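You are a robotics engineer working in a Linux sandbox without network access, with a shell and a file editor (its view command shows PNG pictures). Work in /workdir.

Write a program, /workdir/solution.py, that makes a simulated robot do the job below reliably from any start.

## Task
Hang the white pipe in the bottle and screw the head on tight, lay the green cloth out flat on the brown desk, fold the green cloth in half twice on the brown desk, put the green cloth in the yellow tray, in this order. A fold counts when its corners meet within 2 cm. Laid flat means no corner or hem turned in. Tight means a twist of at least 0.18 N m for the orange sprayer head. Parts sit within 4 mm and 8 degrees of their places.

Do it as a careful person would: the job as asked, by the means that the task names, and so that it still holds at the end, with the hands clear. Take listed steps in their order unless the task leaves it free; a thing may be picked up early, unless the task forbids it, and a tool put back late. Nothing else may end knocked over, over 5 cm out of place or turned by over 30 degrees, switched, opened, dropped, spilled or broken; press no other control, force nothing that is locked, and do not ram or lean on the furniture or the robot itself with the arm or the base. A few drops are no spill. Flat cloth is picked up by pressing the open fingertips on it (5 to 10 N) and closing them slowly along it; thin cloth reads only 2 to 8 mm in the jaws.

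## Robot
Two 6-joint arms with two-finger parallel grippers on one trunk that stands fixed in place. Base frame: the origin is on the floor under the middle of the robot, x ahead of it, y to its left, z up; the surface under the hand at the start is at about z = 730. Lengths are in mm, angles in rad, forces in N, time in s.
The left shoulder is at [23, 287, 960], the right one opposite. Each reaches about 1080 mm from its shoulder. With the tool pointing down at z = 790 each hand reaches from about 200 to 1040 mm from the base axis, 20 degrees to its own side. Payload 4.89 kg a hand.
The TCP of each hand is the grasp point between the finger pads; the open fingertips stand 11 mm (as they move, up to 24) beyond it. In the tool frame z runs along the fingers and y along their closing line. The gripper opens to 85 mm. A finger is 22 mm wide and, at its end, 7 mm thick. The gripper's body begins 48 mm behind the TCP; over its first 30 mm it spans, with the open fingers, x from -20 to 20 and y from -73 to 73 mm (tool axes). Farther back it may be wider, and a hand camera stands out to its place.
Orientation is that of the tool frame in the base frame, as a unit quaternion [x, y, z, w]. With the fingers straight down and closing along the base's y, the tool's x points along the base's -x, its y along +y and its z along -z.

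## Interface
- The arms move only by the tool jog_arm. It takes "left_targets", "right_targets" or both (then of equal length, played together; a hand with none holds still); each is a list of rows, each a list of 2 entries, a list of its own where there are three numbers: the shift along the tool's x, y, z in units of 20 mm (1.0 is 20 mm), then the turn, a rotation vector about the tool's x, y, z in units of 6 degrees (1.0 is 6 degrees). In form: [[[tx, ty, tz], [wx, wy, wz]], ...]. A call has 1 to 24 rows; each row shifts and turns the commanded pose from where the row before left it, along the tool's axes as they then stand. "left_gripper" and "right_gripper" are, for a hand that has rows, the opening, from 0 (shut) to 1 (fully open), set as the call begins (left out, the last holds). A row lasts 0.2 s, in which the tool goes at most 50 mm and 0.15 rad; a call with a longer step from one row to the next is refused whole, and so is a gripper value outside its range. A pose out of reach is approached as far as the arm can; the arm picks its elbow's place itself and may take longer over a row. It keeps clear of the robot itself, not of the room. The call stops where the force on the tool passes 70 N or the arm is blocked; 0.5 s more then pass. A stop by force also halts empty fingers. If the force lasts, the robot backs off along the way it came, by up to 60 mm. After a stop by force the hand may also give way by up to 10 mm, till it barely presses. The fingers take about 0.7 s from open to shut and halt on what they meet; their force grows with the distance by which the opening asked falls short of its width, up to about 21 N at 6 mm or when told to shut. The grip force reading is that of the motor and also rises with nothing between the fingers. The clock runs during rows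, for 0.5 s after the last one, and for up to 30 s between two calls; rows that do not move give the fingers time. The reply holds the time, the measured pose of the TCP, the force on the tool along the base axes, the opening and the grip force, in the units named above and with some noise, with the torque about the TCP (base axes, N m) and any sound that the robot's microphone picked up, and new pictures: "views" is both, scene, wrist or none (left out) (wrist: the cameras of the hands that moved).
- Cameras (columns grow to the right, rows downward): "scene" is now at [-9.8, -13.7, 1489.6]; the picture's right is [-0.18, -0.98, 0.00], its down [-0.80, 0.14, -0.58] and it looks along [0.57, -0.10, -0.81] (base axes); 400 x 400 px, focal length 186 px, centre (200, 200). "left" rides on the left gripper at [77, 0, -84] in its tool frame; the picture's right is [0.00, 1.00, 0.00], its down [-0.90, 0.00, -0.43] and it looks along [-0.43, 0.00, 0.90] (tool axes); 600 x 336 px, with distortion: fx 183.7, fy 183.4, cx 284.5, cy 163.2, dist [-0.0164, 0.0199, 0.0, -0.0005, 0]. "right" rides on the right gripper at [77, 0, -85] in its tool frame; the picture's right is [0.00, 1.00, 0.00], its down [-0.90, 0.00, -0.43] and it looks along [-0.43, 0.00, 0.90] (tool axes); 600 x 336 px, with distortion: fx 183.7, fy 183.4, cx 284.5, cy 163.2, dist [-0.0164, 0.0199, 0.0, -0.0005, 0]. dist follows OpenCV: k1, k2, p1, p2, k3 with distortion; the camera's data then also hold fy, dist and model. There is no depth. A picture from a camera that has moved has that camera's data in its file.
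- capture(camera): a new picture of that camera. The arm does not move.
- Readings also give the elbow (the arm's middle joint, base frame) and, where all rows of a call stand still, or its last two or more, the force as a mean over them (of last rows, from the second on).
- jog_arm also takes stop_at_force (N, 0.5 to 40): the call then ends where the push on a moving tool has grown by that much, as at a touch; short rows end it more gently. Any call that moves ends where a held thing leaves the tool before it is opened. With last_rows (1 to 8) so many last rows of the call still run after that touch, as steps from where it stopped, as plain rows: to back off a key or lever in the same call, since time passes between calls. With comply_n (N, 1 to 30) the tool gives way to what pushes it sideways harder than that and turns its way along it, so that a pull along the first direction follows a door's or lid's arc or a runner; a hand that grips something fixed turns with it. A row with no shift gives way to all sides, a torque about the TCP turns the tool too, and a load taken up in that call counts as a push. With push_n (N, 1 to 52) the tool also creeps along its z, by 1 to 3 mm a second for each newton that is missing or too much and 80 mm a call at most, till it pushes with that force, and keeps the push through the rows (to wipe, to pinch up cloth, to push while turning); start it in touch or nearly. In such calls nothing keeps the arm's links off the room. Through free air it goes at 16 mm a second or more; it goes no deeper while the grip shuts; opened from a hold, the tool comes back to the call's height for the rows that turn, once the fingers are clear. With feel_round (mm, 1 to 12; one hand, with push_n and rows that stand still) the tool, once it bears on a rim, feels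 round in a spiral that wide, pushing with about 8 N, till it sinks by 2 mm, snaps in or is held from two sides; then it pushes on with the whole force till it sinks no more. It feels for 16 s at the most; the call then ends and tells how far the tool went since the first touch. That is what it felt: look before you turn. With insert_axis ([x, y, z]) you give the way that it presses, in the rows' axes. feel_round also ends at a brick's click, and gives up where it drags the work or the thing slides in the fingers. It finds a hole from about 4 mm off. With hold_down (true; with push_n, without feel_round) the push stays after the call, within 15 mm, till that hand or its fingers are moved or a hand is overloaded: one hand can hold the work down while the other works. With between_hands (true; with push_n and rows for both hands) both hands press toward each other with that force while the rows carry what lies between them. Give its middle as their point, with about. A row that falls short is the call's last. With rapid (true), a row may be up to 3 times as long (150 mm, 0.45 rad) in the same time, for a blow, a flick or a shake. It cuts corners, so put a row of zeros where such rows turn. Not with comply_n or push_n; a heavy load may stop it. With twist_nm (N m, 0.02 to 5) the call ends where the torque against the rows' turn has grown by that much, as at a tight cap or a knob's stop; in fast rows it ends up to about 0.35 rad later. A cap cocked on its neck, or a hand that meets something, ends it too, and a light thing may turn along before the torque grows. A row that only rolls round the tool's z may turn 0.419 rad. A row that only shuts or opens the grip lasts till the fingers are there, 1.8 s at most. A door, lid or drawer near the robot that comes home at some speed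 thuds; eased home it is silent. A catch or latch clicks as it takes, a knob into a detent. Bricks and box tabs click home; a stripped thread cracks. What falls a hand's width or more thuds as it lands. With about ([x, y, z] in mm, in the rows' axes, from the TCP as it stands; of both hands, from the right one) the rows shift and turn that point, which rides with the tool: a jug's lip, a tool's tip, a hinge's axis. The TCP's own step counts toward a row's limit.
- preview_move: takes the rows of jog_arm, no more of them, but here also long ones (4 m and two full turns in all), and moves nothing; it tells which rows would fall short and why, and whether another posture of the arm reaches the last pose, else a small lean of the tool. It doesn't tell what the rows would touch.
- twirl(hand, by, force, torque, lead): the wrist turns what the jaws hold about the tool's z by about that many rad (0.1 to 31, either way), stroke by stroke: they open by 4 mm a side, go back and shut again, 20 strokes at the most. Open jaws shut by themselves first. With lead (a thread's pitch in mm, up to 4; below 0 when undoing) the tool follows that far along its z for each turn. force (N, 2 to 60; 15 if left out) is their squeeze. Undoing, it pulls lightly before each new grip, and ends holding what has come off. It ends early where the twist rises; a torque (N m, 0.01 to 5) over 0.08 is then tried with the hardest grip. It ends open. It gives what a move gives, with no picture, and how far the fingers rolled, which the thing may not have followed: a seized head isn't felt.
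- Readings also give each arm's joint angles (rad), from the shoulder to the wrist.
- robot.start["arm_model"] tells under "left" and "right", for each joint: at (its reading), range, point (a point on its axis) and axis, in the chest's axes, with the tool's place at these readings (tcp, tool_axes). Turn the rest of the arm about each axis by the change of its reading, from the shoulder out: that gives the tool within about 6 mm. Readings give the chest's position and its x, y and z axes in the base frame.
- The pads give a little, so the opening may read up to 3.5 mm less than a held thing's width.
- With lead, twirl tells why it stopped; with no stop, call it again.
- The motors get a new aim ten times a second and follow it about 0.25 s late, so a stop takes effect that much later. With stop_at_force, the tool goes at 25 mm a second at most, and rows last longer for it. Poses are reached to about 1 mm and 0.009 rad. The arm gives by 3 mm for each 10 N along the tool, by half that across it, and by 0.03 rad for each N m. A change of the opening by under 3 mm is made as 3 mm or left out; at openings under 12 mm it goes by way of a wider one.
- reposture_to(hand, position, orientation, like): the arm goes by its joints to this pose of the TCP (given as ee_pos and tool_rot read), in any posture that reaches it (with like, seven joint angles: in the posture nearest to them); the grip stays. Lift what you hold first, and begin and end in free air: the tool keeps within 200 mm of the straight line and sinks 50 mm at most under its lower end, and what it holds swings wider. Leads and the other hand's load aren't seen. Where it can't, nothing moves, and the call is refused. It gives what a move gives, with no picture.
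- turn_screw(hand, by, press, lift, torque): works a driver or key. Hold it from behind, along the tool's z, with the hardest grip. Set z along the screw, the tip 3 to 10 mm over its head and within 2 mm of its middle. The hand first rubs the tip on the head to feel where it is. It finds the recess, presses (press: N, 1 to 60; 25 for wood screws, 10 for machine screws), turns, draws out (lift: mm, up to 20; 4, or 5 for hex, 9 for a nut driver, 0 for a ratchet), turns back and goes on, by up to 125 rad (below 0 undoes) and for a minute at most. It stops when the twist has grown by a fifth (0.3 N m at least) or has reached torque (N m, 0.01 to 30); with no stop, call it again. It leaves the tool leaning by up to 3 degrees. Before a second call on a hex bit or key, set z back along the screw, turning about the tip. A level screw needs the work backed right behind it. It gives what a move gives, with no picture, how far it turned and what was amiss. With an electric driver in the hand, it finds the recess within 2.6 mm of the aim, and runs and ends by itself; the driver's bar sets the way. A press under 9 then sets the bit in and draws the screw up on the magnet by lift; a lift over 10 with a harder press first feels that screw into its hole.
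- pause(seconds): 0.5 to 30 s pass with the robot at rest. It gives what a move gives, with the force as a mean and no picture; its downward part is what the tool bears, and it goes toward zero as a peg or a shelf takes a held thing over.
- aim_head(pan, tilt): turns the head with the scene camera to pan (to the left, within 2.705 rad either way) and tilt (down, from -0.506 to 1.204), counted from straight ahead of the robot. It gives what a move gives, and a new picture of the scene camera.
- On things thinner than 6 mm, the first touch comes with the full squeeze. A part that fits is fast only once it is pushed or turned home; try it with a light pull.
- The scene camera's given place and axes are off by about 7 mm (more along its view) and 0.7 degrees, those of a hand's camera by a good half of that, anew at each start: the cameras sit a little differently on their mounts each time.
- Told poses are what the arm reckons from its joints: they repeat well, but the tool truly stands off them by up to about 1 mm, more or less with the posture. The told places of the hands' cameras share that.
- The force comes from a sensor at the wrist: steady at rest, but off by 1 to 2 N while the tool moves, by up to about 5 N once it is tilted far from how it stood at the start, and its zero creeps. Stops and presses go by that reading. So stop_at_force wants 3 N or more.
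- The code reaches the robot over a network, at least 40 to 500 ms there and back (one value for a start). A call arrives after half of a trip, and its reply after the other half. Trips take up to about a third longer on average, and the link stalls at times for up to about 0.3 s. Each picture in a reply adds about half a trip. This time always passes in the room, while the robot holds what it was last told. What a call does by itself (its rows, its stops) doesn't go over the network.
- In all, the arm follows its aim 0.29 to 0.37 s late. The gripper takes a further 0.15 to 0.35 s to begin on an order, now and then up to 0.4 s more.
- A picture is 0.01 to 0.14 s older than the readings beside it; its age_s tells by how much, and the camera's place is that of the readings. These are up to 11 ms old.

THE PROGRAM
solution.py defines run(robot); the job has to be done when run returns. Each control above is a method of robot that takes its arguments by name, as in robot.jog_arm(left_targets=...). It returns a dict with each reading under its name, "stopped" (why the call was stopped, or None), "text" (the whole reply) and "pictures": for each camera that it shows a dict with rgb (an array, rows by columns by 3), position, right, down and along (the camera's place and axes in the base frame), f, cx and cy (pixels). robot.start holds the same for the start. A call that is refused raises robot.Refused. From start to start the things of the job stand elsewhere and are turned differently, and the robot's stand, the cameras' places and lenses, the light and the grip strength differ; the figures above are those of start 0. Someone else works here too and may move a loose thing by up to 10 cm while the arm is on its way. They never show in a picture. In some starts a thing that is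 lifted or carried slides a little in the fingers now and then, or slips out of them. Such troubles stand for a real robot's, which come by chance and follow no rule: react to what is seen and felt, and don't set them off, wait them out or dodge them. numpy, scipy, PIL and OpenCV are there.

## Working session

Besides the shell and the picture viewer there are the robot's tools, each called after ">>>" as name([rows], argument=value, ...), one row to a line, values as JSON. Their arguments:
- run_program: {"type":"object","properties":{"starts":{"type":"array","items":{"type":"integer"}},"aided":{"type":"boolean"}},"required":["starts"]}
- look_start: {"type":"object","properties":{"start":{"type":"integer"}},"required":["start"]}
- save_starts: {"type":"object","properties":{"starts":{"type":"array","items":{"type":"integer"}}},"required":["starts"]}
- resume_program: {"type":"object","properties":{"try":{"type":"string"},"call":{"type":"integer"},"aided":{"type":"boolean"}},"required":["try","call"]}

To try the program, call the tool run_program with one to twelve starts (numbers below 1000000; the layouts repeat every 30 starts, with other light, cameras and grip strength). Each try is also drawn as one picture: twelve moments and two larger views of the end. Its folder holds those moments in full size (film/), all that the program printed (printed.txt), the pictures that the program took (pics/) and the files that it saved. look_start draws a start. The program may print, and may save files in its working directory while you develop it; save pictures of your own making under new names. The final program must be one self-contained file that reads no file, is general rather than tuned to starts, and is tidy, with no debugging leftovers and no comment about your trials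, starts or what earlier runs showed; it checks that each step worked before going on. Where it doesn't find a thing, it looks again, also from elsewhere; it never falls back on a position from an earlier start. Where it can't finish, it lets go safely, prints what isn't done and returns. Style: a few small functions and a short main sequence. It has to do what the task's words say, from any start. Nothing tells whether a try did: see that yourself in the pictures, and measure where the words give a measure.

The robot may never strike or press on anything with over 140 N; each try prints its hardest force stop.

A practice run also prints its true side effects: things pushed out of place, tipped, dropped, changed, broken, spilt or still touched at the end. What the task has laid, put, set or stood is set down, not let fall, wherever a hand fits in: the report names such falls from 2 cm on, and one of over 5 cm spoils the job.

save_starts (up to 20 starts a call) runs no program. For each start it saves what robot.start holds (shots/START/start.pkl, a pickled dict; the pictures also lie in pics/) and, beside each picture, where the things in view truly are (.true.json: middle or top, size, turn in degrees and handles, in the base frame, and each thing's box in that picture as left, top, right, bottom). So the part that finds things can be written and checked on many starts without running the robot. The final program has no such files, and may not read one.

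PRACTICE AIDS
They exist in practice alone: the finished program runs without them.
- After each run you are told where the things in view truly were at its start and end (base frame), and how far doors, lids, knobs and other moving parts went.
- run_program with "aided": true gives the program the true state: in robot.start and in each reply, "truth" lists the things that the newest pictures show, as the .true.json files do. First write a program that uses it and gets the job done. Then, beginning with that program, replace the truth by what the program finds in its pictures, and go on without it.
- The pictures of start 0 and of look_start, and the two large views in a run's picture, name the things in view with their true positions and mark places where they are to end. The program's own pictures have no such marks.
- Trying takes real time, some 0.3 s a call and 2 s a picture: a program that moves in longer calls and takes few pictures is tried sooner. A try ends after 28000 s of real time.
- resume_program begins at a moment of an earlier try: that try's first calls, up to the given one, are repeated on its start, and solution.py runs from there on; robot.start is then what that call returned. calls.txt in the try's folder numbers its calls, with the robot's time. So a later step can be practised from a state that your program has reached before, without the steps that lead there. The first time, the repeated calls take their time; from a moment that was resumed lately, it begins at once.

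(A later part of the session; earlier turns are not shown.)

View /workdir/tmp/m.png

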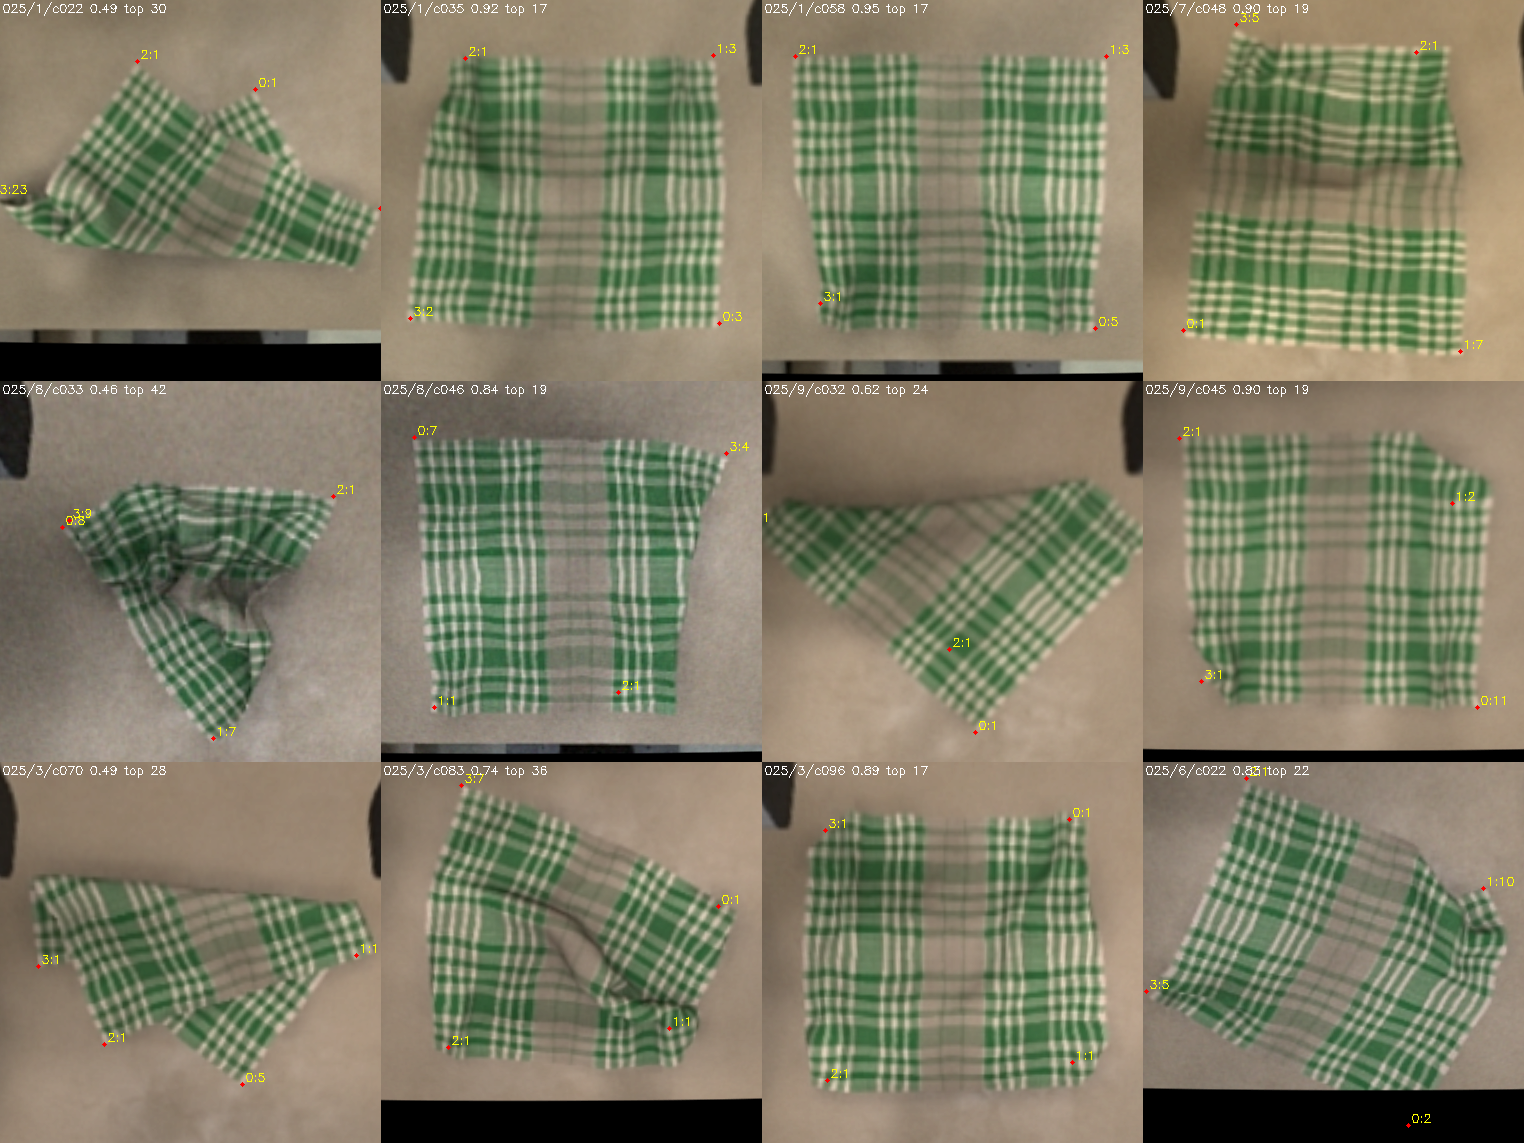

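```bash
cd /workdir/dev && ls && cat core.py
```

```text
base.py
cl.py
cloth.py
core.py
dbg.py
e1.py
e10.py
e11.py
e12.py
e13.py
e14.py
e15.py
e16.py
e17.py
e18.py
e19.py
e2.py
e20.py
e21.py
e3.py
e4.py
e5.py
e6.py
e7.py
e8.py
e9.py
kin_test.py
last.sh
lg.sh
mix.py
mk.sh
mont.py
ortho.py
pics.sh
pre.py
see.py
seq.py
sheet.py
t_c.py
t_cal.py
t_cal2.py
t_cal3.py
t_g.py
t_p.py
tlib.py
top.py
from collections import namedtuple
from itertools import combinations

import cv2
import numpy as np
from scipy import ndimage
from scipy.optimize import least_squares
from scipy.spatial.transform import Rotation as Rot

UP = np.array([0.0, 0.0, 1.0])
HANDS = ("left", "right")
SIDE = {"left": 1, "right": -1}
STILL = [[0, 0, 0], [0, 0, 0]]
CAMERA_AT = np.array([77.0, 0.0, -84.5])
CAMERA_PITCH = 0.444


class Trouble(Exception):
    """A step that could not be done."""


def unit(v):
    v = np.asarray(v, float)
    return v / max(np.linalg.norm(v), 1e-9)


def dist(a, b):
    return float(np.linalg.norm(np.subtract(a, b)))


def way(angle):
    return np.array([np.cos(angle), np.sin(angle), 0.0])


def bearing(v):
    return float(np.arctan2(v[1], v[0]))


def wrap(angle):
    return (angle + np.pi) % (2 * np.pi) - np.pi


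def at(p, z):
    return np.array([p[0], p[1], z], float)


def turn(rotvec):
    return Rot.from_rotvec(rotvec).as_matrix()


def tool_down(heading, lean=(0, 0, 0)):
    """Fingers down, camera side towards `heading`; the wrist then leans over by the level vector `lean` (rad)."""
    return turn(np.cross(UP, lean)) @ np.column_stack([way(heading), -way(heading + np.pi / 2), -UP])


def heading_and_lean(R):
    """The inverse of tool_down."""
    back = -R[:, 2]
    lean = unit(back * [1, 1, 0]) * np.arccos(np.clip(back[2], -1, 1))
    return bearing(turn(-np.cross(UP, lean)) @ R[:, 0]), lean


def posture(hand, p, R):
    """For a tool pose: the arm's stretch, its last two joint angles, and the wrist's and forearm's ends."""
    base = np.array([60.0, 420.0 * SIDE[hand], 960.0])
    wrist = p - 242 * R[:, 2]
    w = wrist - base
    swing = bearing(w) + SIDE[hand] * np.arcsin(min(134 / np.hypot(w[0], w[1]), 1))
    across = way(swing + np.pi / 2)
    link = unit(np.cross(R[:, 2], across))
    forearm = wrist - 100 * link + 127 * SIDE[hand] * across
    roll = np.arctan2(np.cross(-link, R[:, 0]) @ R[:, 2], -link @ R[:, 0])
    return dist(forearm, base), np.arccos(np.clip(R[:, 2] @ across, -1, 1)), roll, wrist, forearm


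def reachable(hand, p, R):
    stretch, bend, roll, _, _ = posture(hand, p, R)
    return 230 < stretch < 800 and 0.3 < bend < np.pi - 0.3 and abs(roll) < 2.9


def glide(hand, start, end, n):
    """n poses from start to end, rolling the way that keeps the wrist inside its range."""
    (p0, R0), (p1, R1) = start, end
    (h0, lean0), (h1, lean1) = heading_and_lean(R0), heading_and_lean(R1)
    roll = posture(hand, p0, R0)[2] - posture(hand, p1, R1)[2]
    h1 = h0 + roll + wrap(h1 - h0 - roll)
    return [(p0 + (p1 - p0) * s, tool_down(h0 + (h1 - h0) * s, lean0 + (lean1 - lean0) * s))
            for s in np.arange(1, n + 1) / n]


def to_rows(start, poses):
    rows = []
    for (p0, R0), (p1, R1) in zip([start] + poses, poses):
        rows.append([(R0.T @ (p1 - p0) / 20).tolist(),
                     (Rot.from_matrix(R0.T @ R1).as_rotvec(degrees=True) / 6).tolist()])
    return rows


class Rig:
    """The robot with its newest readings, moved by poses in the base frame."""

    def __init__(self, robot):
        self.robot = robot
        self.now = robot.start
        self.camera_shift = {hand: np.zeros(3) for hand in HANDS}

    def pose(self, hand):
        return np.array(self.now[hand + "_ee_pos"]), Rot.from_quat(self.now[hand + "_tool_rot"]).as_matrix()

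    def width(self, hand):
        return self.now[hand + "_width"]

    def force(self, hand):
        return np.array(self.now[hand + "_ft_force"])

    def jog(self, rows, grip=None, **options):
        """Plays {hand: rows}; tells whether they ran to their end."""
        for hand, mm in (grip or {}).items():
            options[hand + "_gripper"] = float(np.clip(mm / 85, 0, 1))
        for first in range(0, len(next(iter(rows.values()))), 24):
            targets = {hand + "_targets": r[first:first + 24] for hand, r in rows.items()}
            self.now = self.robot.jog_arm(**targets, **options)
            if self.now["stopped"]:
                return False
        return True

    def travel(self, routes, step=40, grip=None, **options):
        """Moves the hands together through {hand: [(position, rotation or None), ...]}."""
        poses = {hand: [self.pose(hand)] for hand in routes}
        for goals in zip(*routes.values()):
            legs, n = {}, 1
            for hand, (p, R) in zip(routes, goals):
                start = poses[hand][-1]
                legs[hand] = start, (np.asarray(p, float), start[1] if R is None else R)
                probe = np.array(to_rows(start, glide(hand, *legs[hand], 12)))
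                shift, spin = 12 * np.linalg.norm(probe, axis=2).max(axis=0)
                n = max(n, int(np.ceil(max(shift * 20 / step, spin / 1.35))))
            for hand in routes:
                poses[hand] += glide(hand, *legs[hand], n)
        return self.jog({hand: to_rows(p[0], p[1:]) for hand, p in poses.items()}, grip, **options)

    def go(self, hand, p, R=None, grip=None, **options):
        return self.travel({hand: [(p, R)]}, grip=None if grip is None else {hand: grip}, **options)

    def shift(self, hand, by, **options):
        return self.go(hand, self.pose(hand)[0] + by, **options)

    def settle(self, hand, p, R, grip=None):
        """Goes to a pose and takes out what is left of the error."""
        self.go(hand, p, R, grip)
        self.go(hand, p, R)

    def grip(self, hand, mm, rows=1, **options):
        self.jog({hand: [STILL] * rows}, {hand: mm}, **options)
        return self.width(hand)

    def look(self, hand):
        p, R = self.pose(hand)
        view = View(self.robot.capture(camera=hand)["pictures"][hand], R @ self.camera_shift[hand])
        for part in gripper_parts(self.width(hand)):
            view.hide(p + part @ R.T)
        return view

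    def look_from(self, hand, eye, heading, pitch=0.0, grip=None):
        self.go(hand, *camera_pose(eye, heading, pitch), grip=grip)
        return self.look(hand)


def gripper_parts(opening):
    """Corner points of both fingers and the palm (tool frame)."""
    y, tip = opening / 2, 25 - 14 * (opening / 85) ** 3
    finger = np.array([[x, a, z] for x in (-14, 14) for a, z in
                       ((y - 2, tip), (y + 11, tip), (y + 40, tip - 52), (80, -62), (y - 4, -45))])
    return finger, finger * [1, -1, 1], lattice([-38, 38], [-45, 45], [-55, -70])


def camera_pose(eye, heading, pitch=0.0):
    """The tool pose that puts its camera at `eye`, looking `pitch` away from straight down."""
    R = tool_down(heading, way(heading) * (pitch - CAMERA_PITCH))
    return np.asarray(eye, float) - R @ CAMERA_AT, R


class View:
    """A picture and the geometry of its camera."""

    def __init__(self, picture, shift=0.0):
        self.rgb = np.asarray(picture["rgb"])
        self.eye = np.array(picture["position"], float) + shift
        self.axes = np.array([picture["right"], picture["down"], picture["along"]], float)
        f = picture["f"]
        self.K = np.array([[f, 0, picture["cx"]], [0, picture.get("fy", f), picture["cy"]], [0, 0, 1]])
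        self.lens = np.array(picture.get("dist", np.zeros(5)), float)
        self.clear = np.ones(self.rgb.shape[:2], np.float32)

    def pixels(self, points):
        c = (np.asarray(points, float) - self.eye) @ self.axes.T
        depth = np.maximum(c[..., 2], 1e-3)
        x, y = c[..., 0] / depth, c[..., 1] / depth
        k1, k2, p1, p2, k3 = self.lens
        r2 = np.minimum(x * x + y * y, 5.0)
        gain = 1 + r2 * (k1 + r2 * (k2 + r2 * k3))
        x, y = x * gain + 2 * p1 * x * y + p2 * (r2 + 2 * x * x), y * gain + p1 * (r2 + 2 * y * y) + 2 * p2 * x * y
        return np.stack([self.K[0, 0] * x + self.K[0, 2], self.K[1, 1] * y + self.K[1, 2]], -1)

    def hide(self, points):
        cv2.fillConvexPoly(self.clear, cv2.convexHull(self.pixels(points).astype(np.int32)), 0)

    def rays(self, pixels):
        xy = cv2.undistortPoints(np.asarray(pixels, float).reshape(-1, 1, 2), self.K, self.lens)[:, 0]
        return np.column_stack([xy, np.ones(len(xy))]) @ self.axes

    def on_plane(self, pixels, z):
        rays = self.rays(pixels)
        return self.eye + rays * ((z - self.eye[2]) / rays[:, 2])[:, None]

    def sample(self, points, image=None):
        uv = np.clip(self.pixels(points), -1e4, 1e4).astype(np.float32)
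        return cv2.remap(self.rgb if image is None else image, uv[..., 0], uv[..., 1], cv2.INTER_LINEAR)
```

```bash
cd /workdir/dev && cat see.py cloth.py pre.py dbg.py
```

```text
# ---- Seeing

DESK = 730.0


def smooth(image, sigma):
    return cv2.GaussianBlur(np.asarray(image, np.float32), (0, 0), sigma)


def disc(radius):
    return cv2.getStructuringElement(cv2.MORPH_ELLIPSE, (2 * radius + 1,) * 2)


def lattice(*axes):
    return np.stack(np.meshgrid(*axes, indexing="ij"), -1).reshape(-1, len(axes))


def climb(score, start, steps, rounds=4):
    """The parameters near `start` with the best score; `score` rates many rows of parameters at once."""
    best, steps = np.array(start, float), np.array(steps, float)
    for _ in range(rounds):
        trials = best + lattice(*[np.arange(-3, 4)] * len(best)) * steps
        scores = score(trials)
        best, steps = trials[np.argmax(scores)], steps / 2.5
    return best, float(scores.max())


def finger_outline(margin):
    """Points along the edges of both open finger pads, `margin` outside them (tool frame)."""
    x, y, z = 11 + margin, 42.5 - margin, 7.5 + margin
    edges = [([x, 44, z], [x, 47.5, z]), ([9, y, z], [-9, y, z]), ([-x, y, 5], [-x, y, -19])]
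    half = np.vstack([np.linspace(a, b, 10) for a, b in edges])
    return np.vstack([half, half * [1, -1, 1]])


def camera_error(view, p, R):
    """How far the camera sits off its told place (tool frame), from where the open fingers show."""
    light = np.log(smooth(view.rgb.mean(2), 0.6) + 8)

    def contrast(shifts, margin=0.7, cap=2.0):
        outer, inner = (view.sample(p + (finger_outline(m) - shifts[:, None]) @ R.T, light) for m in (margin, -margin))
        return np.minimum(outer - inner, cap).mean(1)

    trials = lattice(np.arange(-11, 12), np.arange(-11, 12), np.arange(-18, 19, 1.5))
    return climb(contrast, trials[np.argmax(contrast(trials, 1.2, 0.5))], [0.5, 0.5, 0.8])[0]


class Plan:
    """A level square of the room as a view shows it from above; rows run along x, columns along y."""

    def __init__(self, view, centre, half, z, pitch):
        self.origin, self.pitch = at(centre, z) - [half, half, 0], pitch
        n = int(2 * half / pitch) + 1
        self.points = self.place(np.indices((n, n)).transpose(1, 2, 0))
        self.rgb = view.sample(self.points).astype(np.float32)
        self.seen = view.sample(self.points, view.clear) > 0.99

    def place(self, cells):
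        cells = np.asarray(cells, float)
        return self.origin + np.concatenate([cells, 0 * cells[..., :1]], -1) * self.pitch

    def read(self, image, points):
        cells = (np.asarray(points)[..., :2] - self.origin[:2]) / self.pitch
        return ndimage.map_coordinates(image, np.moveaxis(cells, -1, 0), order=1, output=np.float32)


def placed(shape, poses):
    """The flat points of `shape` moved by each of the poses (x, y, angle)."""
    c, s = np.cos(poses[:, 2:3]), np.sin(poses[:, 2:3])
    u, v = np.transpose(shape)[:2]
    return np.stack([poses[:, :1] + c * u - s * v, poses[:, 1:2] + s * u + c * v], -1)


def likeness(samples, pattern):
    """The correlation of each row of samples with a pattern."""
    samples = samples - samples.mean(-1, keepdims=True)
    return samples @ unit(pattern - pattern.mean()) / (np.linalg.norm(samples, axis=-1) + 1e-6)


Corner = namedtuple("Corner", "fit place sides")


class Cloth:
    """The cloth as one view shows it: the desk points it covers, and those of its own corners that lie open."""

    def __init__(self, view, around):
        self.plan = plan = Plan(view, around, 330, DESK + 2, 2.0)
        rgb = smooth(plan.rgb, 0.5) + 4
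        green, blue = np.log(rgb[..., 1] / rgb[..., 0]), np.log(rgb[..., 2] / rgb[..., 0])
        plain = plan.seen & (green < np.median(green[plan.seen]))
        green, blue = green - np.median(green[plain]), blue - np.median(blue[plain])
        green = (green - 0.6 * np.maximum(smooth(blue, 1), 0)) * plan.seen
        strong = smooth(green, 1.5) > 0.15
        self.found = strong.sum() > 150
        if self.found:
            self.green = green / np.percentile(green[strong], 80)
            self.mask = self.outline()
            self.points = plan.place(np.argwhere(self.mask))
            self.middle = self.points.mean(0)
            self.hull = cv2.convexHull(self.points[:, :2].astype(np.float32))

    def outline(self):
        mask = cv2.morphologyEx((smooth(self.green, 0.7) > 0.3).astype(np.uint8), cv2.MORPH_CLOSE, disc(3))
        labels, n = ndimage.label(mask)
        weight = ndimage.sum(self.green > 0.6, labels, np.arange(1, n + 1))
        near = np.unique(labels[ndimage.distance_transform_edt(labels != 1 + np.argmax(weight)) < 42])
        mask = np.isin(labels, [k for k in near if k and weight[k - 1] > 15]).astype(np.uint8)
        return cv2.morphologyEx(mask, cv2.MORPH_CLOSE, disc(36))

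    def corner_fit(self, poses, mirror):
        """How well the plaid fits a corner at each pose, the angle being that of the short side."""
        inside = lattice(np.arange(2, 48, 3.0), np.arange(2, 50, 3.0))
        rim = np.array([p for a in range(-8, 45, 6) for b in (-5, -11) for p in ((a, b), (b, a))])
        u, v = inside.T
        plaid = 0.7 * np.cos(2 * np.pi * (u - 15.5) / 16.3) * (u > 6) - np.cos(2 * np.pi * (v - 1.5) / 13.5)
        cloth, desk = (self.plan.read(self.green, placed(s * [1, mirror], poses)) for s in (inside, rim))
        return likeness(cloth, plaid) - 2 * np.maximum(desk - 0.1, 0).mean(1)

    def corners(self):
        """The open corners, best first, each with the ways along its short and its long side."""
        found = []
        edge = max(cv2.findContours(self.mask, cv2.RETR_EXTERNAL, cv2.CHAIN_APPROX_NONE)[0], key=len)
        for point in self.plan.place(cv2.approxPolyDP(edge, 4, True)[:, 0, ::-1]):
            near = self.points[np.linalg.norm(self.points - point, axis=1) < 35]
            if len(near) > 420:
                continue
            for mirror in (1, -1):
                angle = bearing(near.mean(0) - point) - mirror * np.pi / 4
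                trials = [*point[:2], angle] + lattice(*[np.arange(-12, 13, 3)] * 2, np.arange(-0.5, 0.55, 0.125))
                start = trials[np.argmax(self.corner_fit(trials, mirror))]
                pose, fit = climb(lambda poses: self.corner_fit(poses, mirror), start, [0.8, 0.8, 0.03], 1)
                corner = Corner(fit, at(pose, DESK), (way(pose[2]), way(pose[2] + mirror * np.pi / 2)))
                if not self.surrounds(corner.place + 15 * corner.sides[0] - 25 * corner.sides[1]):
                    found.append(corner)
        found.sort(key=lambda corner: -corner.fit)
        return [c for k, c in enumerate(found) if c.fit > 0.3 and all(dist(c.place, b.place) > 35 for b in found[:k])]

    def surrounds(self, point):
        return cv2.pointPolygonTest(self.hull, (float(point[0]), float(point[1])), False) > 0

    def tip(self, direction):
        """The outermost point of the cloth in a direction, and the way from there into the cloth."""
        reach = self.points @ direction
        tip = self.points[reach > reach.max() - 2].mean(0)
        return tip, unit(self.points[np.linalg.norm(self.points - tip, axis=1) < 45].mean(0) - tip)


# ---- The cloth

SIDES = (278.0, 315.0)
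TOUCH = DESK + 25
NEAR, FAR = 335.0, 730.0
X, Y = way(0), way(np.pi / 2)
PARK = {"left": ([430, 480, 1100], tool_down(np.pi)), "right": ([430, -300, 1100], tool_down(np.pi))}


def normal(direction):
    return np.cross(UP, direction)


def across(direction, prefer=np.pi):
    """The tool rotation whose jaws close along a level direction."""
    heading = bearing(direction) + np.pi / 2
    return tool_down(min((heading, heading + np.pi), key=lambda h: abs(wrap(h - prefer))))


def pinch(rig, spots, opening=42, press=7):
    """Pinches up the cloth at {hand: (point, rotation)}; tells whether every hand holds it."""
    rig.travel({h: [(at(rig.pose(h)[0], max(rig.pose(h)[0][2], 860)), None), (at(p, 860), R), (at(p, TOUCH + 12), R)]
                for h, (p, R) in spots.items()}, grip={h: opening for h in spots})
    for hand, (p, R) in spots.items():
        rig.go(hand, at(p, TOUCH - 12), R, step=4, stop_at_force=4)
    rig.jog({h: [STILL] * 5 for h in spots}, {h: 0 for h in spots}, push_n=press)
    rig.travel({h: [(rig.pose(h)[0] + 8 * UP, None)] for h in spots}, step=4, grip={h: 0 for h in spots})
    return all(rig.width(h) > 0.5 for h in spots)


def let_go(rig, hands, opening=50):
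    rig.jog({h: [STILL] * 2 for h in hands}, {h: opening for h in hands})
    rig.travel({h: [(rig.pose(h)[0] + 90 * UP, None)] for h in hands})


def survey(rig, around, height=420, hand="left"):
    return Cloth(rig.look_from(hand, at(around, DESK + height), np.pi, 0.25, grip=85), around)


def spun(rig, hand, angle):
    return turn(UP * angle) @ rig.pose(hand)[1]


def trail(rig, y, R):
    """Lets the cloth hang from the left hand and draws it out along the desk."""
    path = [(-150, 430), (-130, 380), (30, 275), (160, 140), (235, 40)]
    rig.travel({"left": [(at(rig.pose("left")[0], 900), None)] + [([510, y + s, TOUCH + z], R) for s, z in path]}, step=28)


def sweep(rig, y, turns, drop, ahead, end=None):
    """Lifts the cloth held by both hands, pulls it taut along y, and draws it down onto the desk along x."""
    poses = {h: rig.pose(h) for h in HANDS}
    middle = (poses["left"][0] + poses["right"][0]) / 2
    span, top = dist(poses["left"][0], poses["right"][0]), TOUCH + drop + 25
    end = end or (NEAR + drop + 92 if ahead > 0 else NEAR)
    start = end - ahead * (drop + 92)
    rig.travel({h: [(at(middle + (p - middle) * 0.95, TOUCH + drop / 2), None),
                    ([start, y + SIDE[h] * span * 0.46, top], turns[h])]
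                for h, (p, R) in poses.items()}, step=25)
    rig.travel({h: [([start, y + SIDE[h] * 215, top], None)] for h in HANDS}, step=3, stop_at_force=3)
    half = dist(rig.pose("left")[0], rig.pose("right")[0]) / 2 - 2
    path = [(0.2, 0.92), (0.43, 0.64), (0.66, 0.28), (0.82, 0.05), (1, 0.01)]
    rig.travel({h: [([start + (end - start) * s, y + SIDE[h] * half, TOUCH + z * drop], None) for s, z in path]
                for h in HANDS}, step=25)
    return 2 * half


def hem_spot(cloth, corner, k, gap):
    """The place to pinch a corner's side k, `gap` from the corner, and how far the hem strays from that side."""
    along, inward = corner.sides[k], corner.sides[1 - k]
    offsets = cloth.points - corner.place
    stray = []
    for s in (gap - 18, gap, gap + 18):
        depth = offsets[abs(offsets @ along - s) < 4] @ inward
        stray.append(depth.min() if len(depth) else 99)
    return corner.place + gap * along + (np.clip(stray[1], -15, 15) + 11) * inward, np.abs(stray).max()


def open_edges(corners):
    """The pairs of corners that share a side, best first: (corner for the left hand, for the right, side)."""
    pairs = []
    for pair in combinations([c for c in corners if c.fit > 0.5], 2):
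        a, b = sorted(pair, key=lambda c: -c.place[1])
        chord = b.place - a.place
        for k in (0, 1):
            straight = min(a.sides[k] @ unit(chord), -b.sides[k] @ unit(chord))
            if straight > 0.8 and 200 < np.linalg.norm(chord) < SIDES[k] + 20 and a.sides[1 - k] @ b.sides[1 - k] > 0:
                pairs.append((a.fit + b.fit + straight + 0.3 * abs(unit(chord)[1]), (a, b, k)))
    return [pair for _, pair in sorted(pairs, key=lambda pair: -pair[0])]
def begin(robot):
    robot = Spy(robot); rig = Rig(robot); robot.rig = rig
    if 'left' in robot.start.get('pictures', {}) and robot.start['t'] == 0:
        for h in HANDS: rig.camera_shift[h] = camera_error(View(robot.start['pictures'][h]), *rig.pose(h))
    else:
        for h in HANDS:
            if rig.width(h) > 80: rig.camera_shift[h] = camera_error(rig.look(h), *rig.pose(h))
    log('shift', *rig.camera_shift.values())
    return robot, rig
def work_y(robot):
    t = robot.truth['yellow tray']; a = np.radians(t['yaw'])
    return max(t['centre'][1] + 135 * abs(np.sin(a)) + 113 * abs(np.cos(a)) + 210, 70)
LAY = [(594,196),(634,144),(540,185),(583,212),(713,280),(691,148),(584,294),(571,212),(707,222),(602,219),(635,299),(595,271),(639,293),(632,118),(648,342),(657,351),(589,209),(645,240),(617,284),(713,117),(683,246),(615,275),(502,239),(662,330),(652,204),(691,235),(582,201),(584,170),(624,182),(563,337)]
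def layout(robot):
    c = robot.truth['green cloth']['centre']
    return int(np.argmin([dist(c[:2], p) for p in LAY]))
import pickle, os, sys, time, traceback
def things(r):
    return {x['name']: x for x in r.get('truth') or []}
def fmt(x):
    if isinstance(x, np.ndarray): return str(np.round(x, 1).tolist())
    if isinstance(x, (float, np.floating)): return '%.2f' % x
    return str(x)
def log(*a):
    with open('log.txt', 'a') as f: print(*[fmt(x) for x in a], file=f)
def extra(r):
    return [l[:200] for l in r['text'].split('\n') if not l.startswith(('left_', 'right_', 'chest', 'head pan', 't:', 'right joints', 'left joints', 'stops so far'))]
def truth_line(r):
    T = things(r); out = []
    for k in ('small bottle', 'suction pipe', 'orange sprayer head', 'yellow tray'):
        if k in T: out.append('%s %s y%d t%d' % (k.split()[-1], [int(v) for v in T[k]['centre']], T[k]['yaw'], T[k]['tilt']))
    c = T.get('green cloth')
    if c: out.append('cloth %s %.2f top %d' % ([[int(v) for v in p] for p in c['own_corners']], c['lies_open'], c['top_z']))
    return out
class Spy:
    def __init__(s, robot):
        s.r = robot; s.start = robot.start; s.Refused = robot.Refused; s.n = 0; s.seen = {}; s.last = robot.start; s.truth = things(robot.start)
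    def __getattr__(s, name):
        def call(**kw):
            r = getattr(s.r, name)(**kw); s.n += 1
            f = sys._getframe(1); who = []
            while f is not None:
                if f.f_code.co_filename.endswith('solution.py') and f.f_code.co_name not in ('jog', 'travel', 'go', 'shift', 'run', 'look', 'main', '<listcomp>'): who.append(f.f_code.co_name)
                f = f.f_back
            who = '<'.join(who[:3])
            s.truth.update(things(r))
            if name == 'capture':
                cam = kw['camera']
                pickle.dump(dict(pic=r['pictures'][cam], truth=things(r), who=who, cam=cam, **({'shift': s.rig.camera_shift[cam]} if getattr(s.__dict__.get('rig'), 'camera_shift', {}).get(cam, np.zeros(1)).any() else {}), now={k: v for k, v in s.last.items() if k.startswith(('left_', 'right_'))}), open('c%03d.pkl' % s.n, 'wb'))
                log('#%d' % s.n, 'capture', cam, who)
            elif 't' in r and 'left_ee_pos' in r:
                s.last = r
                hs = [h for h in HANDS if h + '_targets' in kw or kw.get('hand') == h]
                log('#%d' % s.n, 't%.0f' % r['t'], who, {k: v for k, v in kw.items() if not k.endswith('_targets')} or '', *['%s %s F%s Tz%.2f w%.1f g%.0f' % (h[0], r[h + '_ee_pos'], [round(v) for v in r[h + '_ft_force']], r[h + '_torque'][2], r[h + '_width'], r[h + '_grasp_force']) for h in hs], *extra(r))
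            else: log('#%d' % s.n, name, who, r['text'][:300].replace('\n', ' | '))
            new = [l for l in truth_line(r) if s.seen.get(l.split()[0]) != l]
            for l in new: s.seen[l.split()[0]] = l
            if new: log('      =', *new)
            return r
        return call
```

```bash
cd /workdir/dev && cat e19.py e20.py e21.py
```

```text
def show(cs): log('corners', *[np.r_[c.fit * 100, c.place[:2]].astype(int) for c in cs])

def unfurl(rig, y, cloth, V):
    tip, inward = cloth.tip(unit([.4, 1, 0]))
    spot = [(tip + 28 * inward, across(normal(inward))), (tip + 42 * inward, across(normal(inward))), (tip + 40 * inward, across(inward))][V]
    if not pinch(rig, {'left': spot}): return let_go(rig, ['left'])
    R0 = rig.pose('left')[1]
    facing = lambda d: turn(UP * wrap(bearing(d) - bearing(inward))) @ R0
    for d in (-Y, unit(-Y + 2 * X), unit(-Y - 2 * X)):
        trail(rig, y + 30, facing(d))
        if rig.width('left') < .4: return let_go(rig, ['left'])
        cloth = survey(rig, [510, y - 40, 0], 330, 'right')
        cs = [c for c in cloth.corners() if dist(c.place[:2], rig.pose('left')[0][:2]) > 240]; show(cs)
        options = [(hem_spot(cloth, c, k, 60), c, k) for c in cs if c.fit > 0.5 for k in (0, 1)]
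        options = sorted([o for o in options if o[0][1] < 14 and dist(o[0][0][:2], rig.pose('left')[0][:2]) > 200], key=lambda o: o[0][1])
        if options: break
        rig.go('right', *PARK['right'])
    if options:
        (p, stray), c, k = options[0]; e, n = c.sides[k], c.sides[1 - k]; log('hem', k, stray)
        spin = wrap(bearing(Y) - bearing(n + 0.5 * e)); ahead = np.sign((turn(UP * spin) @ e)[0])
    else:
        tip, n = cloth.tip(-Y); e = normal(n); p = tip + 35 * n; spin = wrap(bearing(Y) - bearing(n)); ahead = 1
    if pinch(rig, {'right': (p, across(e))}):
        log('diag span', sweep(rig, y, {'left': facing(-Y), 'right': spun(rig, 'right', spin)}, 240, ahead, 520 + ahead * 140))
    let_go(rig, HANDS)
    rig.go('right', *PARK['right'])

def spread(rig, y, cloth, a, b, k):
    spots = {h: (hem_spot(cloth, c, k, 42)[0], across(c.sides[k])) for h, c in zip(HANDS, (a, b))}
    if pinch(rig, spots):
        spins = {h: wrap(bearing(-SIDE[h] * Y) - bearing(c.sides[k])) for h, c in zip(HANDS, (a, b))}
        ahead = -np.sign((turn(UP * spins['left']) @ a.sides[1 - k])[0])
        log('span', sweep(rig, y, {h: spun(rig, h, spins[h]) for h in HANDS}, SIDES[1 - k] - 12, ahead), 'k', k, 'ahead', ahead)
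    let_go(rig, HANDS)
    rig.go('right', *PARK['right'])

def run(robot):
    robot, rig = begin(robot); y = work_y(robot); V = layout(robot) % 3; log('variant', V)
    cloth = survey(rig, np.array(robot.truth['green cloth']['centre']), 280)
    for n in range(4):
        cs = cloth.corners(); show(cs); edges = open_edges(cs)
        if robot.truth['green cloth']['lies_open'] > 0.985: break
        if edges: spread(rig, y, cloth, *edges[0])
        else: unfurl(rig, y, cloth, V)
        cloth = survey(rig, [500, y, 0], 440)

def box_of(cloth):
    (x, y), (a, b), deg = cv2.minAreaRect(cloth.hull); e = way(np.radians(deg))
    if abs(e[0]) < abs(e[1]): e, a, b = normal(e), b, a
    return np.array([x, y, DESK]), e * np.sign(e[0]), a, b

def run(robot):
    robot, rig = begin(robot); y = 70
    cloth = survey(rig, [460, y, 0], 440)
    c, e, a, b = box_of(cloth); n = normal(e); log('box', c, e, a, b)
    K = np.array(robot.truth['green cloth']['own_corners']); M = {'left': (K[0] + K[3]) / 2, 'right': (K[1] + K[2]) / 2}
    for h in HANDS:
        q = c + SIDE[h] * (b / 2 - 25) * n; s = np.arange(-60, 61.)
        prof = cloth.plan.read(cloth.green, q + s[:, None, None] * e + np.arange(-15, 16, 2.)[None, :, None] * n).mean(1)
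        box = np.convolve(prof, np.r_[[1] * 6, [-1 / 5.5] * 65, [1] * 6], 'same'); off = s[np.argmax(box[30:-30]) + 30]
        log(h, 'band', off, 'truth', (M[h] - q) @ e)
        line = cloth.points[abs((cloth.points - q) @ e - off) < 60]
        M[h] = q + off * e + SIDE[h] * n * (np.percentile((line - q) @ n * SIDE[h], 99.3) - 15)
    pinch(rig, {h: (M[h], across(e, SIDE[h] * np.pi / 2)) for h in HANDS})
    log('span', sweep(rig, y, {h: spun(rig, h, -bearing(e)) for h in HANDS}, 150, 1, 640))
    let_go(rig, HANDS, 35); rig.go('right', *PARK['right'])
    cloth = survey(rig, [560, y, 0], 330)
    c, e, a, b = box_of(cloth); n = normal(e); log('box', c, e, a, b)
    rig.look_from('left', [330, y, 830], np.pi, 1.1)
    pinch(rig, {'left': (c - 10 * e, across(n))}, 44)
    drop = b / 2 - 10
    rig.go('left', at(c - n * 90, TOUCH + drop + 25), step=20)
    rig.look_from('right', [c[0], y - 300, 900], -np.pi / 2, 1.2)
    rig.travel({'left': [(at(c + n * (-90 + s * (drop + 60)), TOUCH + z * drop), None) for s, z in [(0.2, 0.92), (0.43, 0.64), (0.66, 0.28), (0.82, 0.05), (1, 0.02)]]}, step=20)
    let_go(rig, ['left'], 35)
    rig.look_from('right', [c[0], y - 200, 850], -np.pi / 2, 1.1); rig.go('right', *PARK['right'])
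    cloth = survey(rig, [560, y, 0], 330)
    rig.look_from('left', [380, y + 30, 830], np.pi, 1.1)

def run(robot):
    robot, rig = begin(robot)
    for n, (dx, dy, op, f) in enumerate([(18, 80, 44, 10), (18, -80, 60, 7), (135, 40, 44, 7), (70, -40, 60, 10), (18, 0, 70, 7), (135, -80, 60, 7), (70, 80, 44, 14), (18, -40, 60, 10), (70, 0, 80, 10), (18, 40, 60, 14)]):
        rig.look_from('left', [540, 70, 1000], np.pi, 0.25)
        K = np.array(robot.truth['green cloth']['own_corners']); c = K.mean(0); n_ = unit((K[0] + K[3] - K[1] - K[2]) * [1, 1, 0]); e = -normal(n_)
        pinch(rig, {'left': (c + dx * e + dy * n_, across(n_))}, op, f)
        K2 = np.array(robot.truth['green cloth']['own_corners'])
        log('!', dx, dy, op, f, 'w', rig.width('left'), 'top', (K[0] - K[1] - K2[0] + K2[1]) @ n_, 'bottom', (K[3] - K[2] - K2[3] + K2[2]) @ n_)
        rig.shift('left', -6 * UP); rig.grip('left', op + 5, 2); rig.shift('left', 60 * UP)
```

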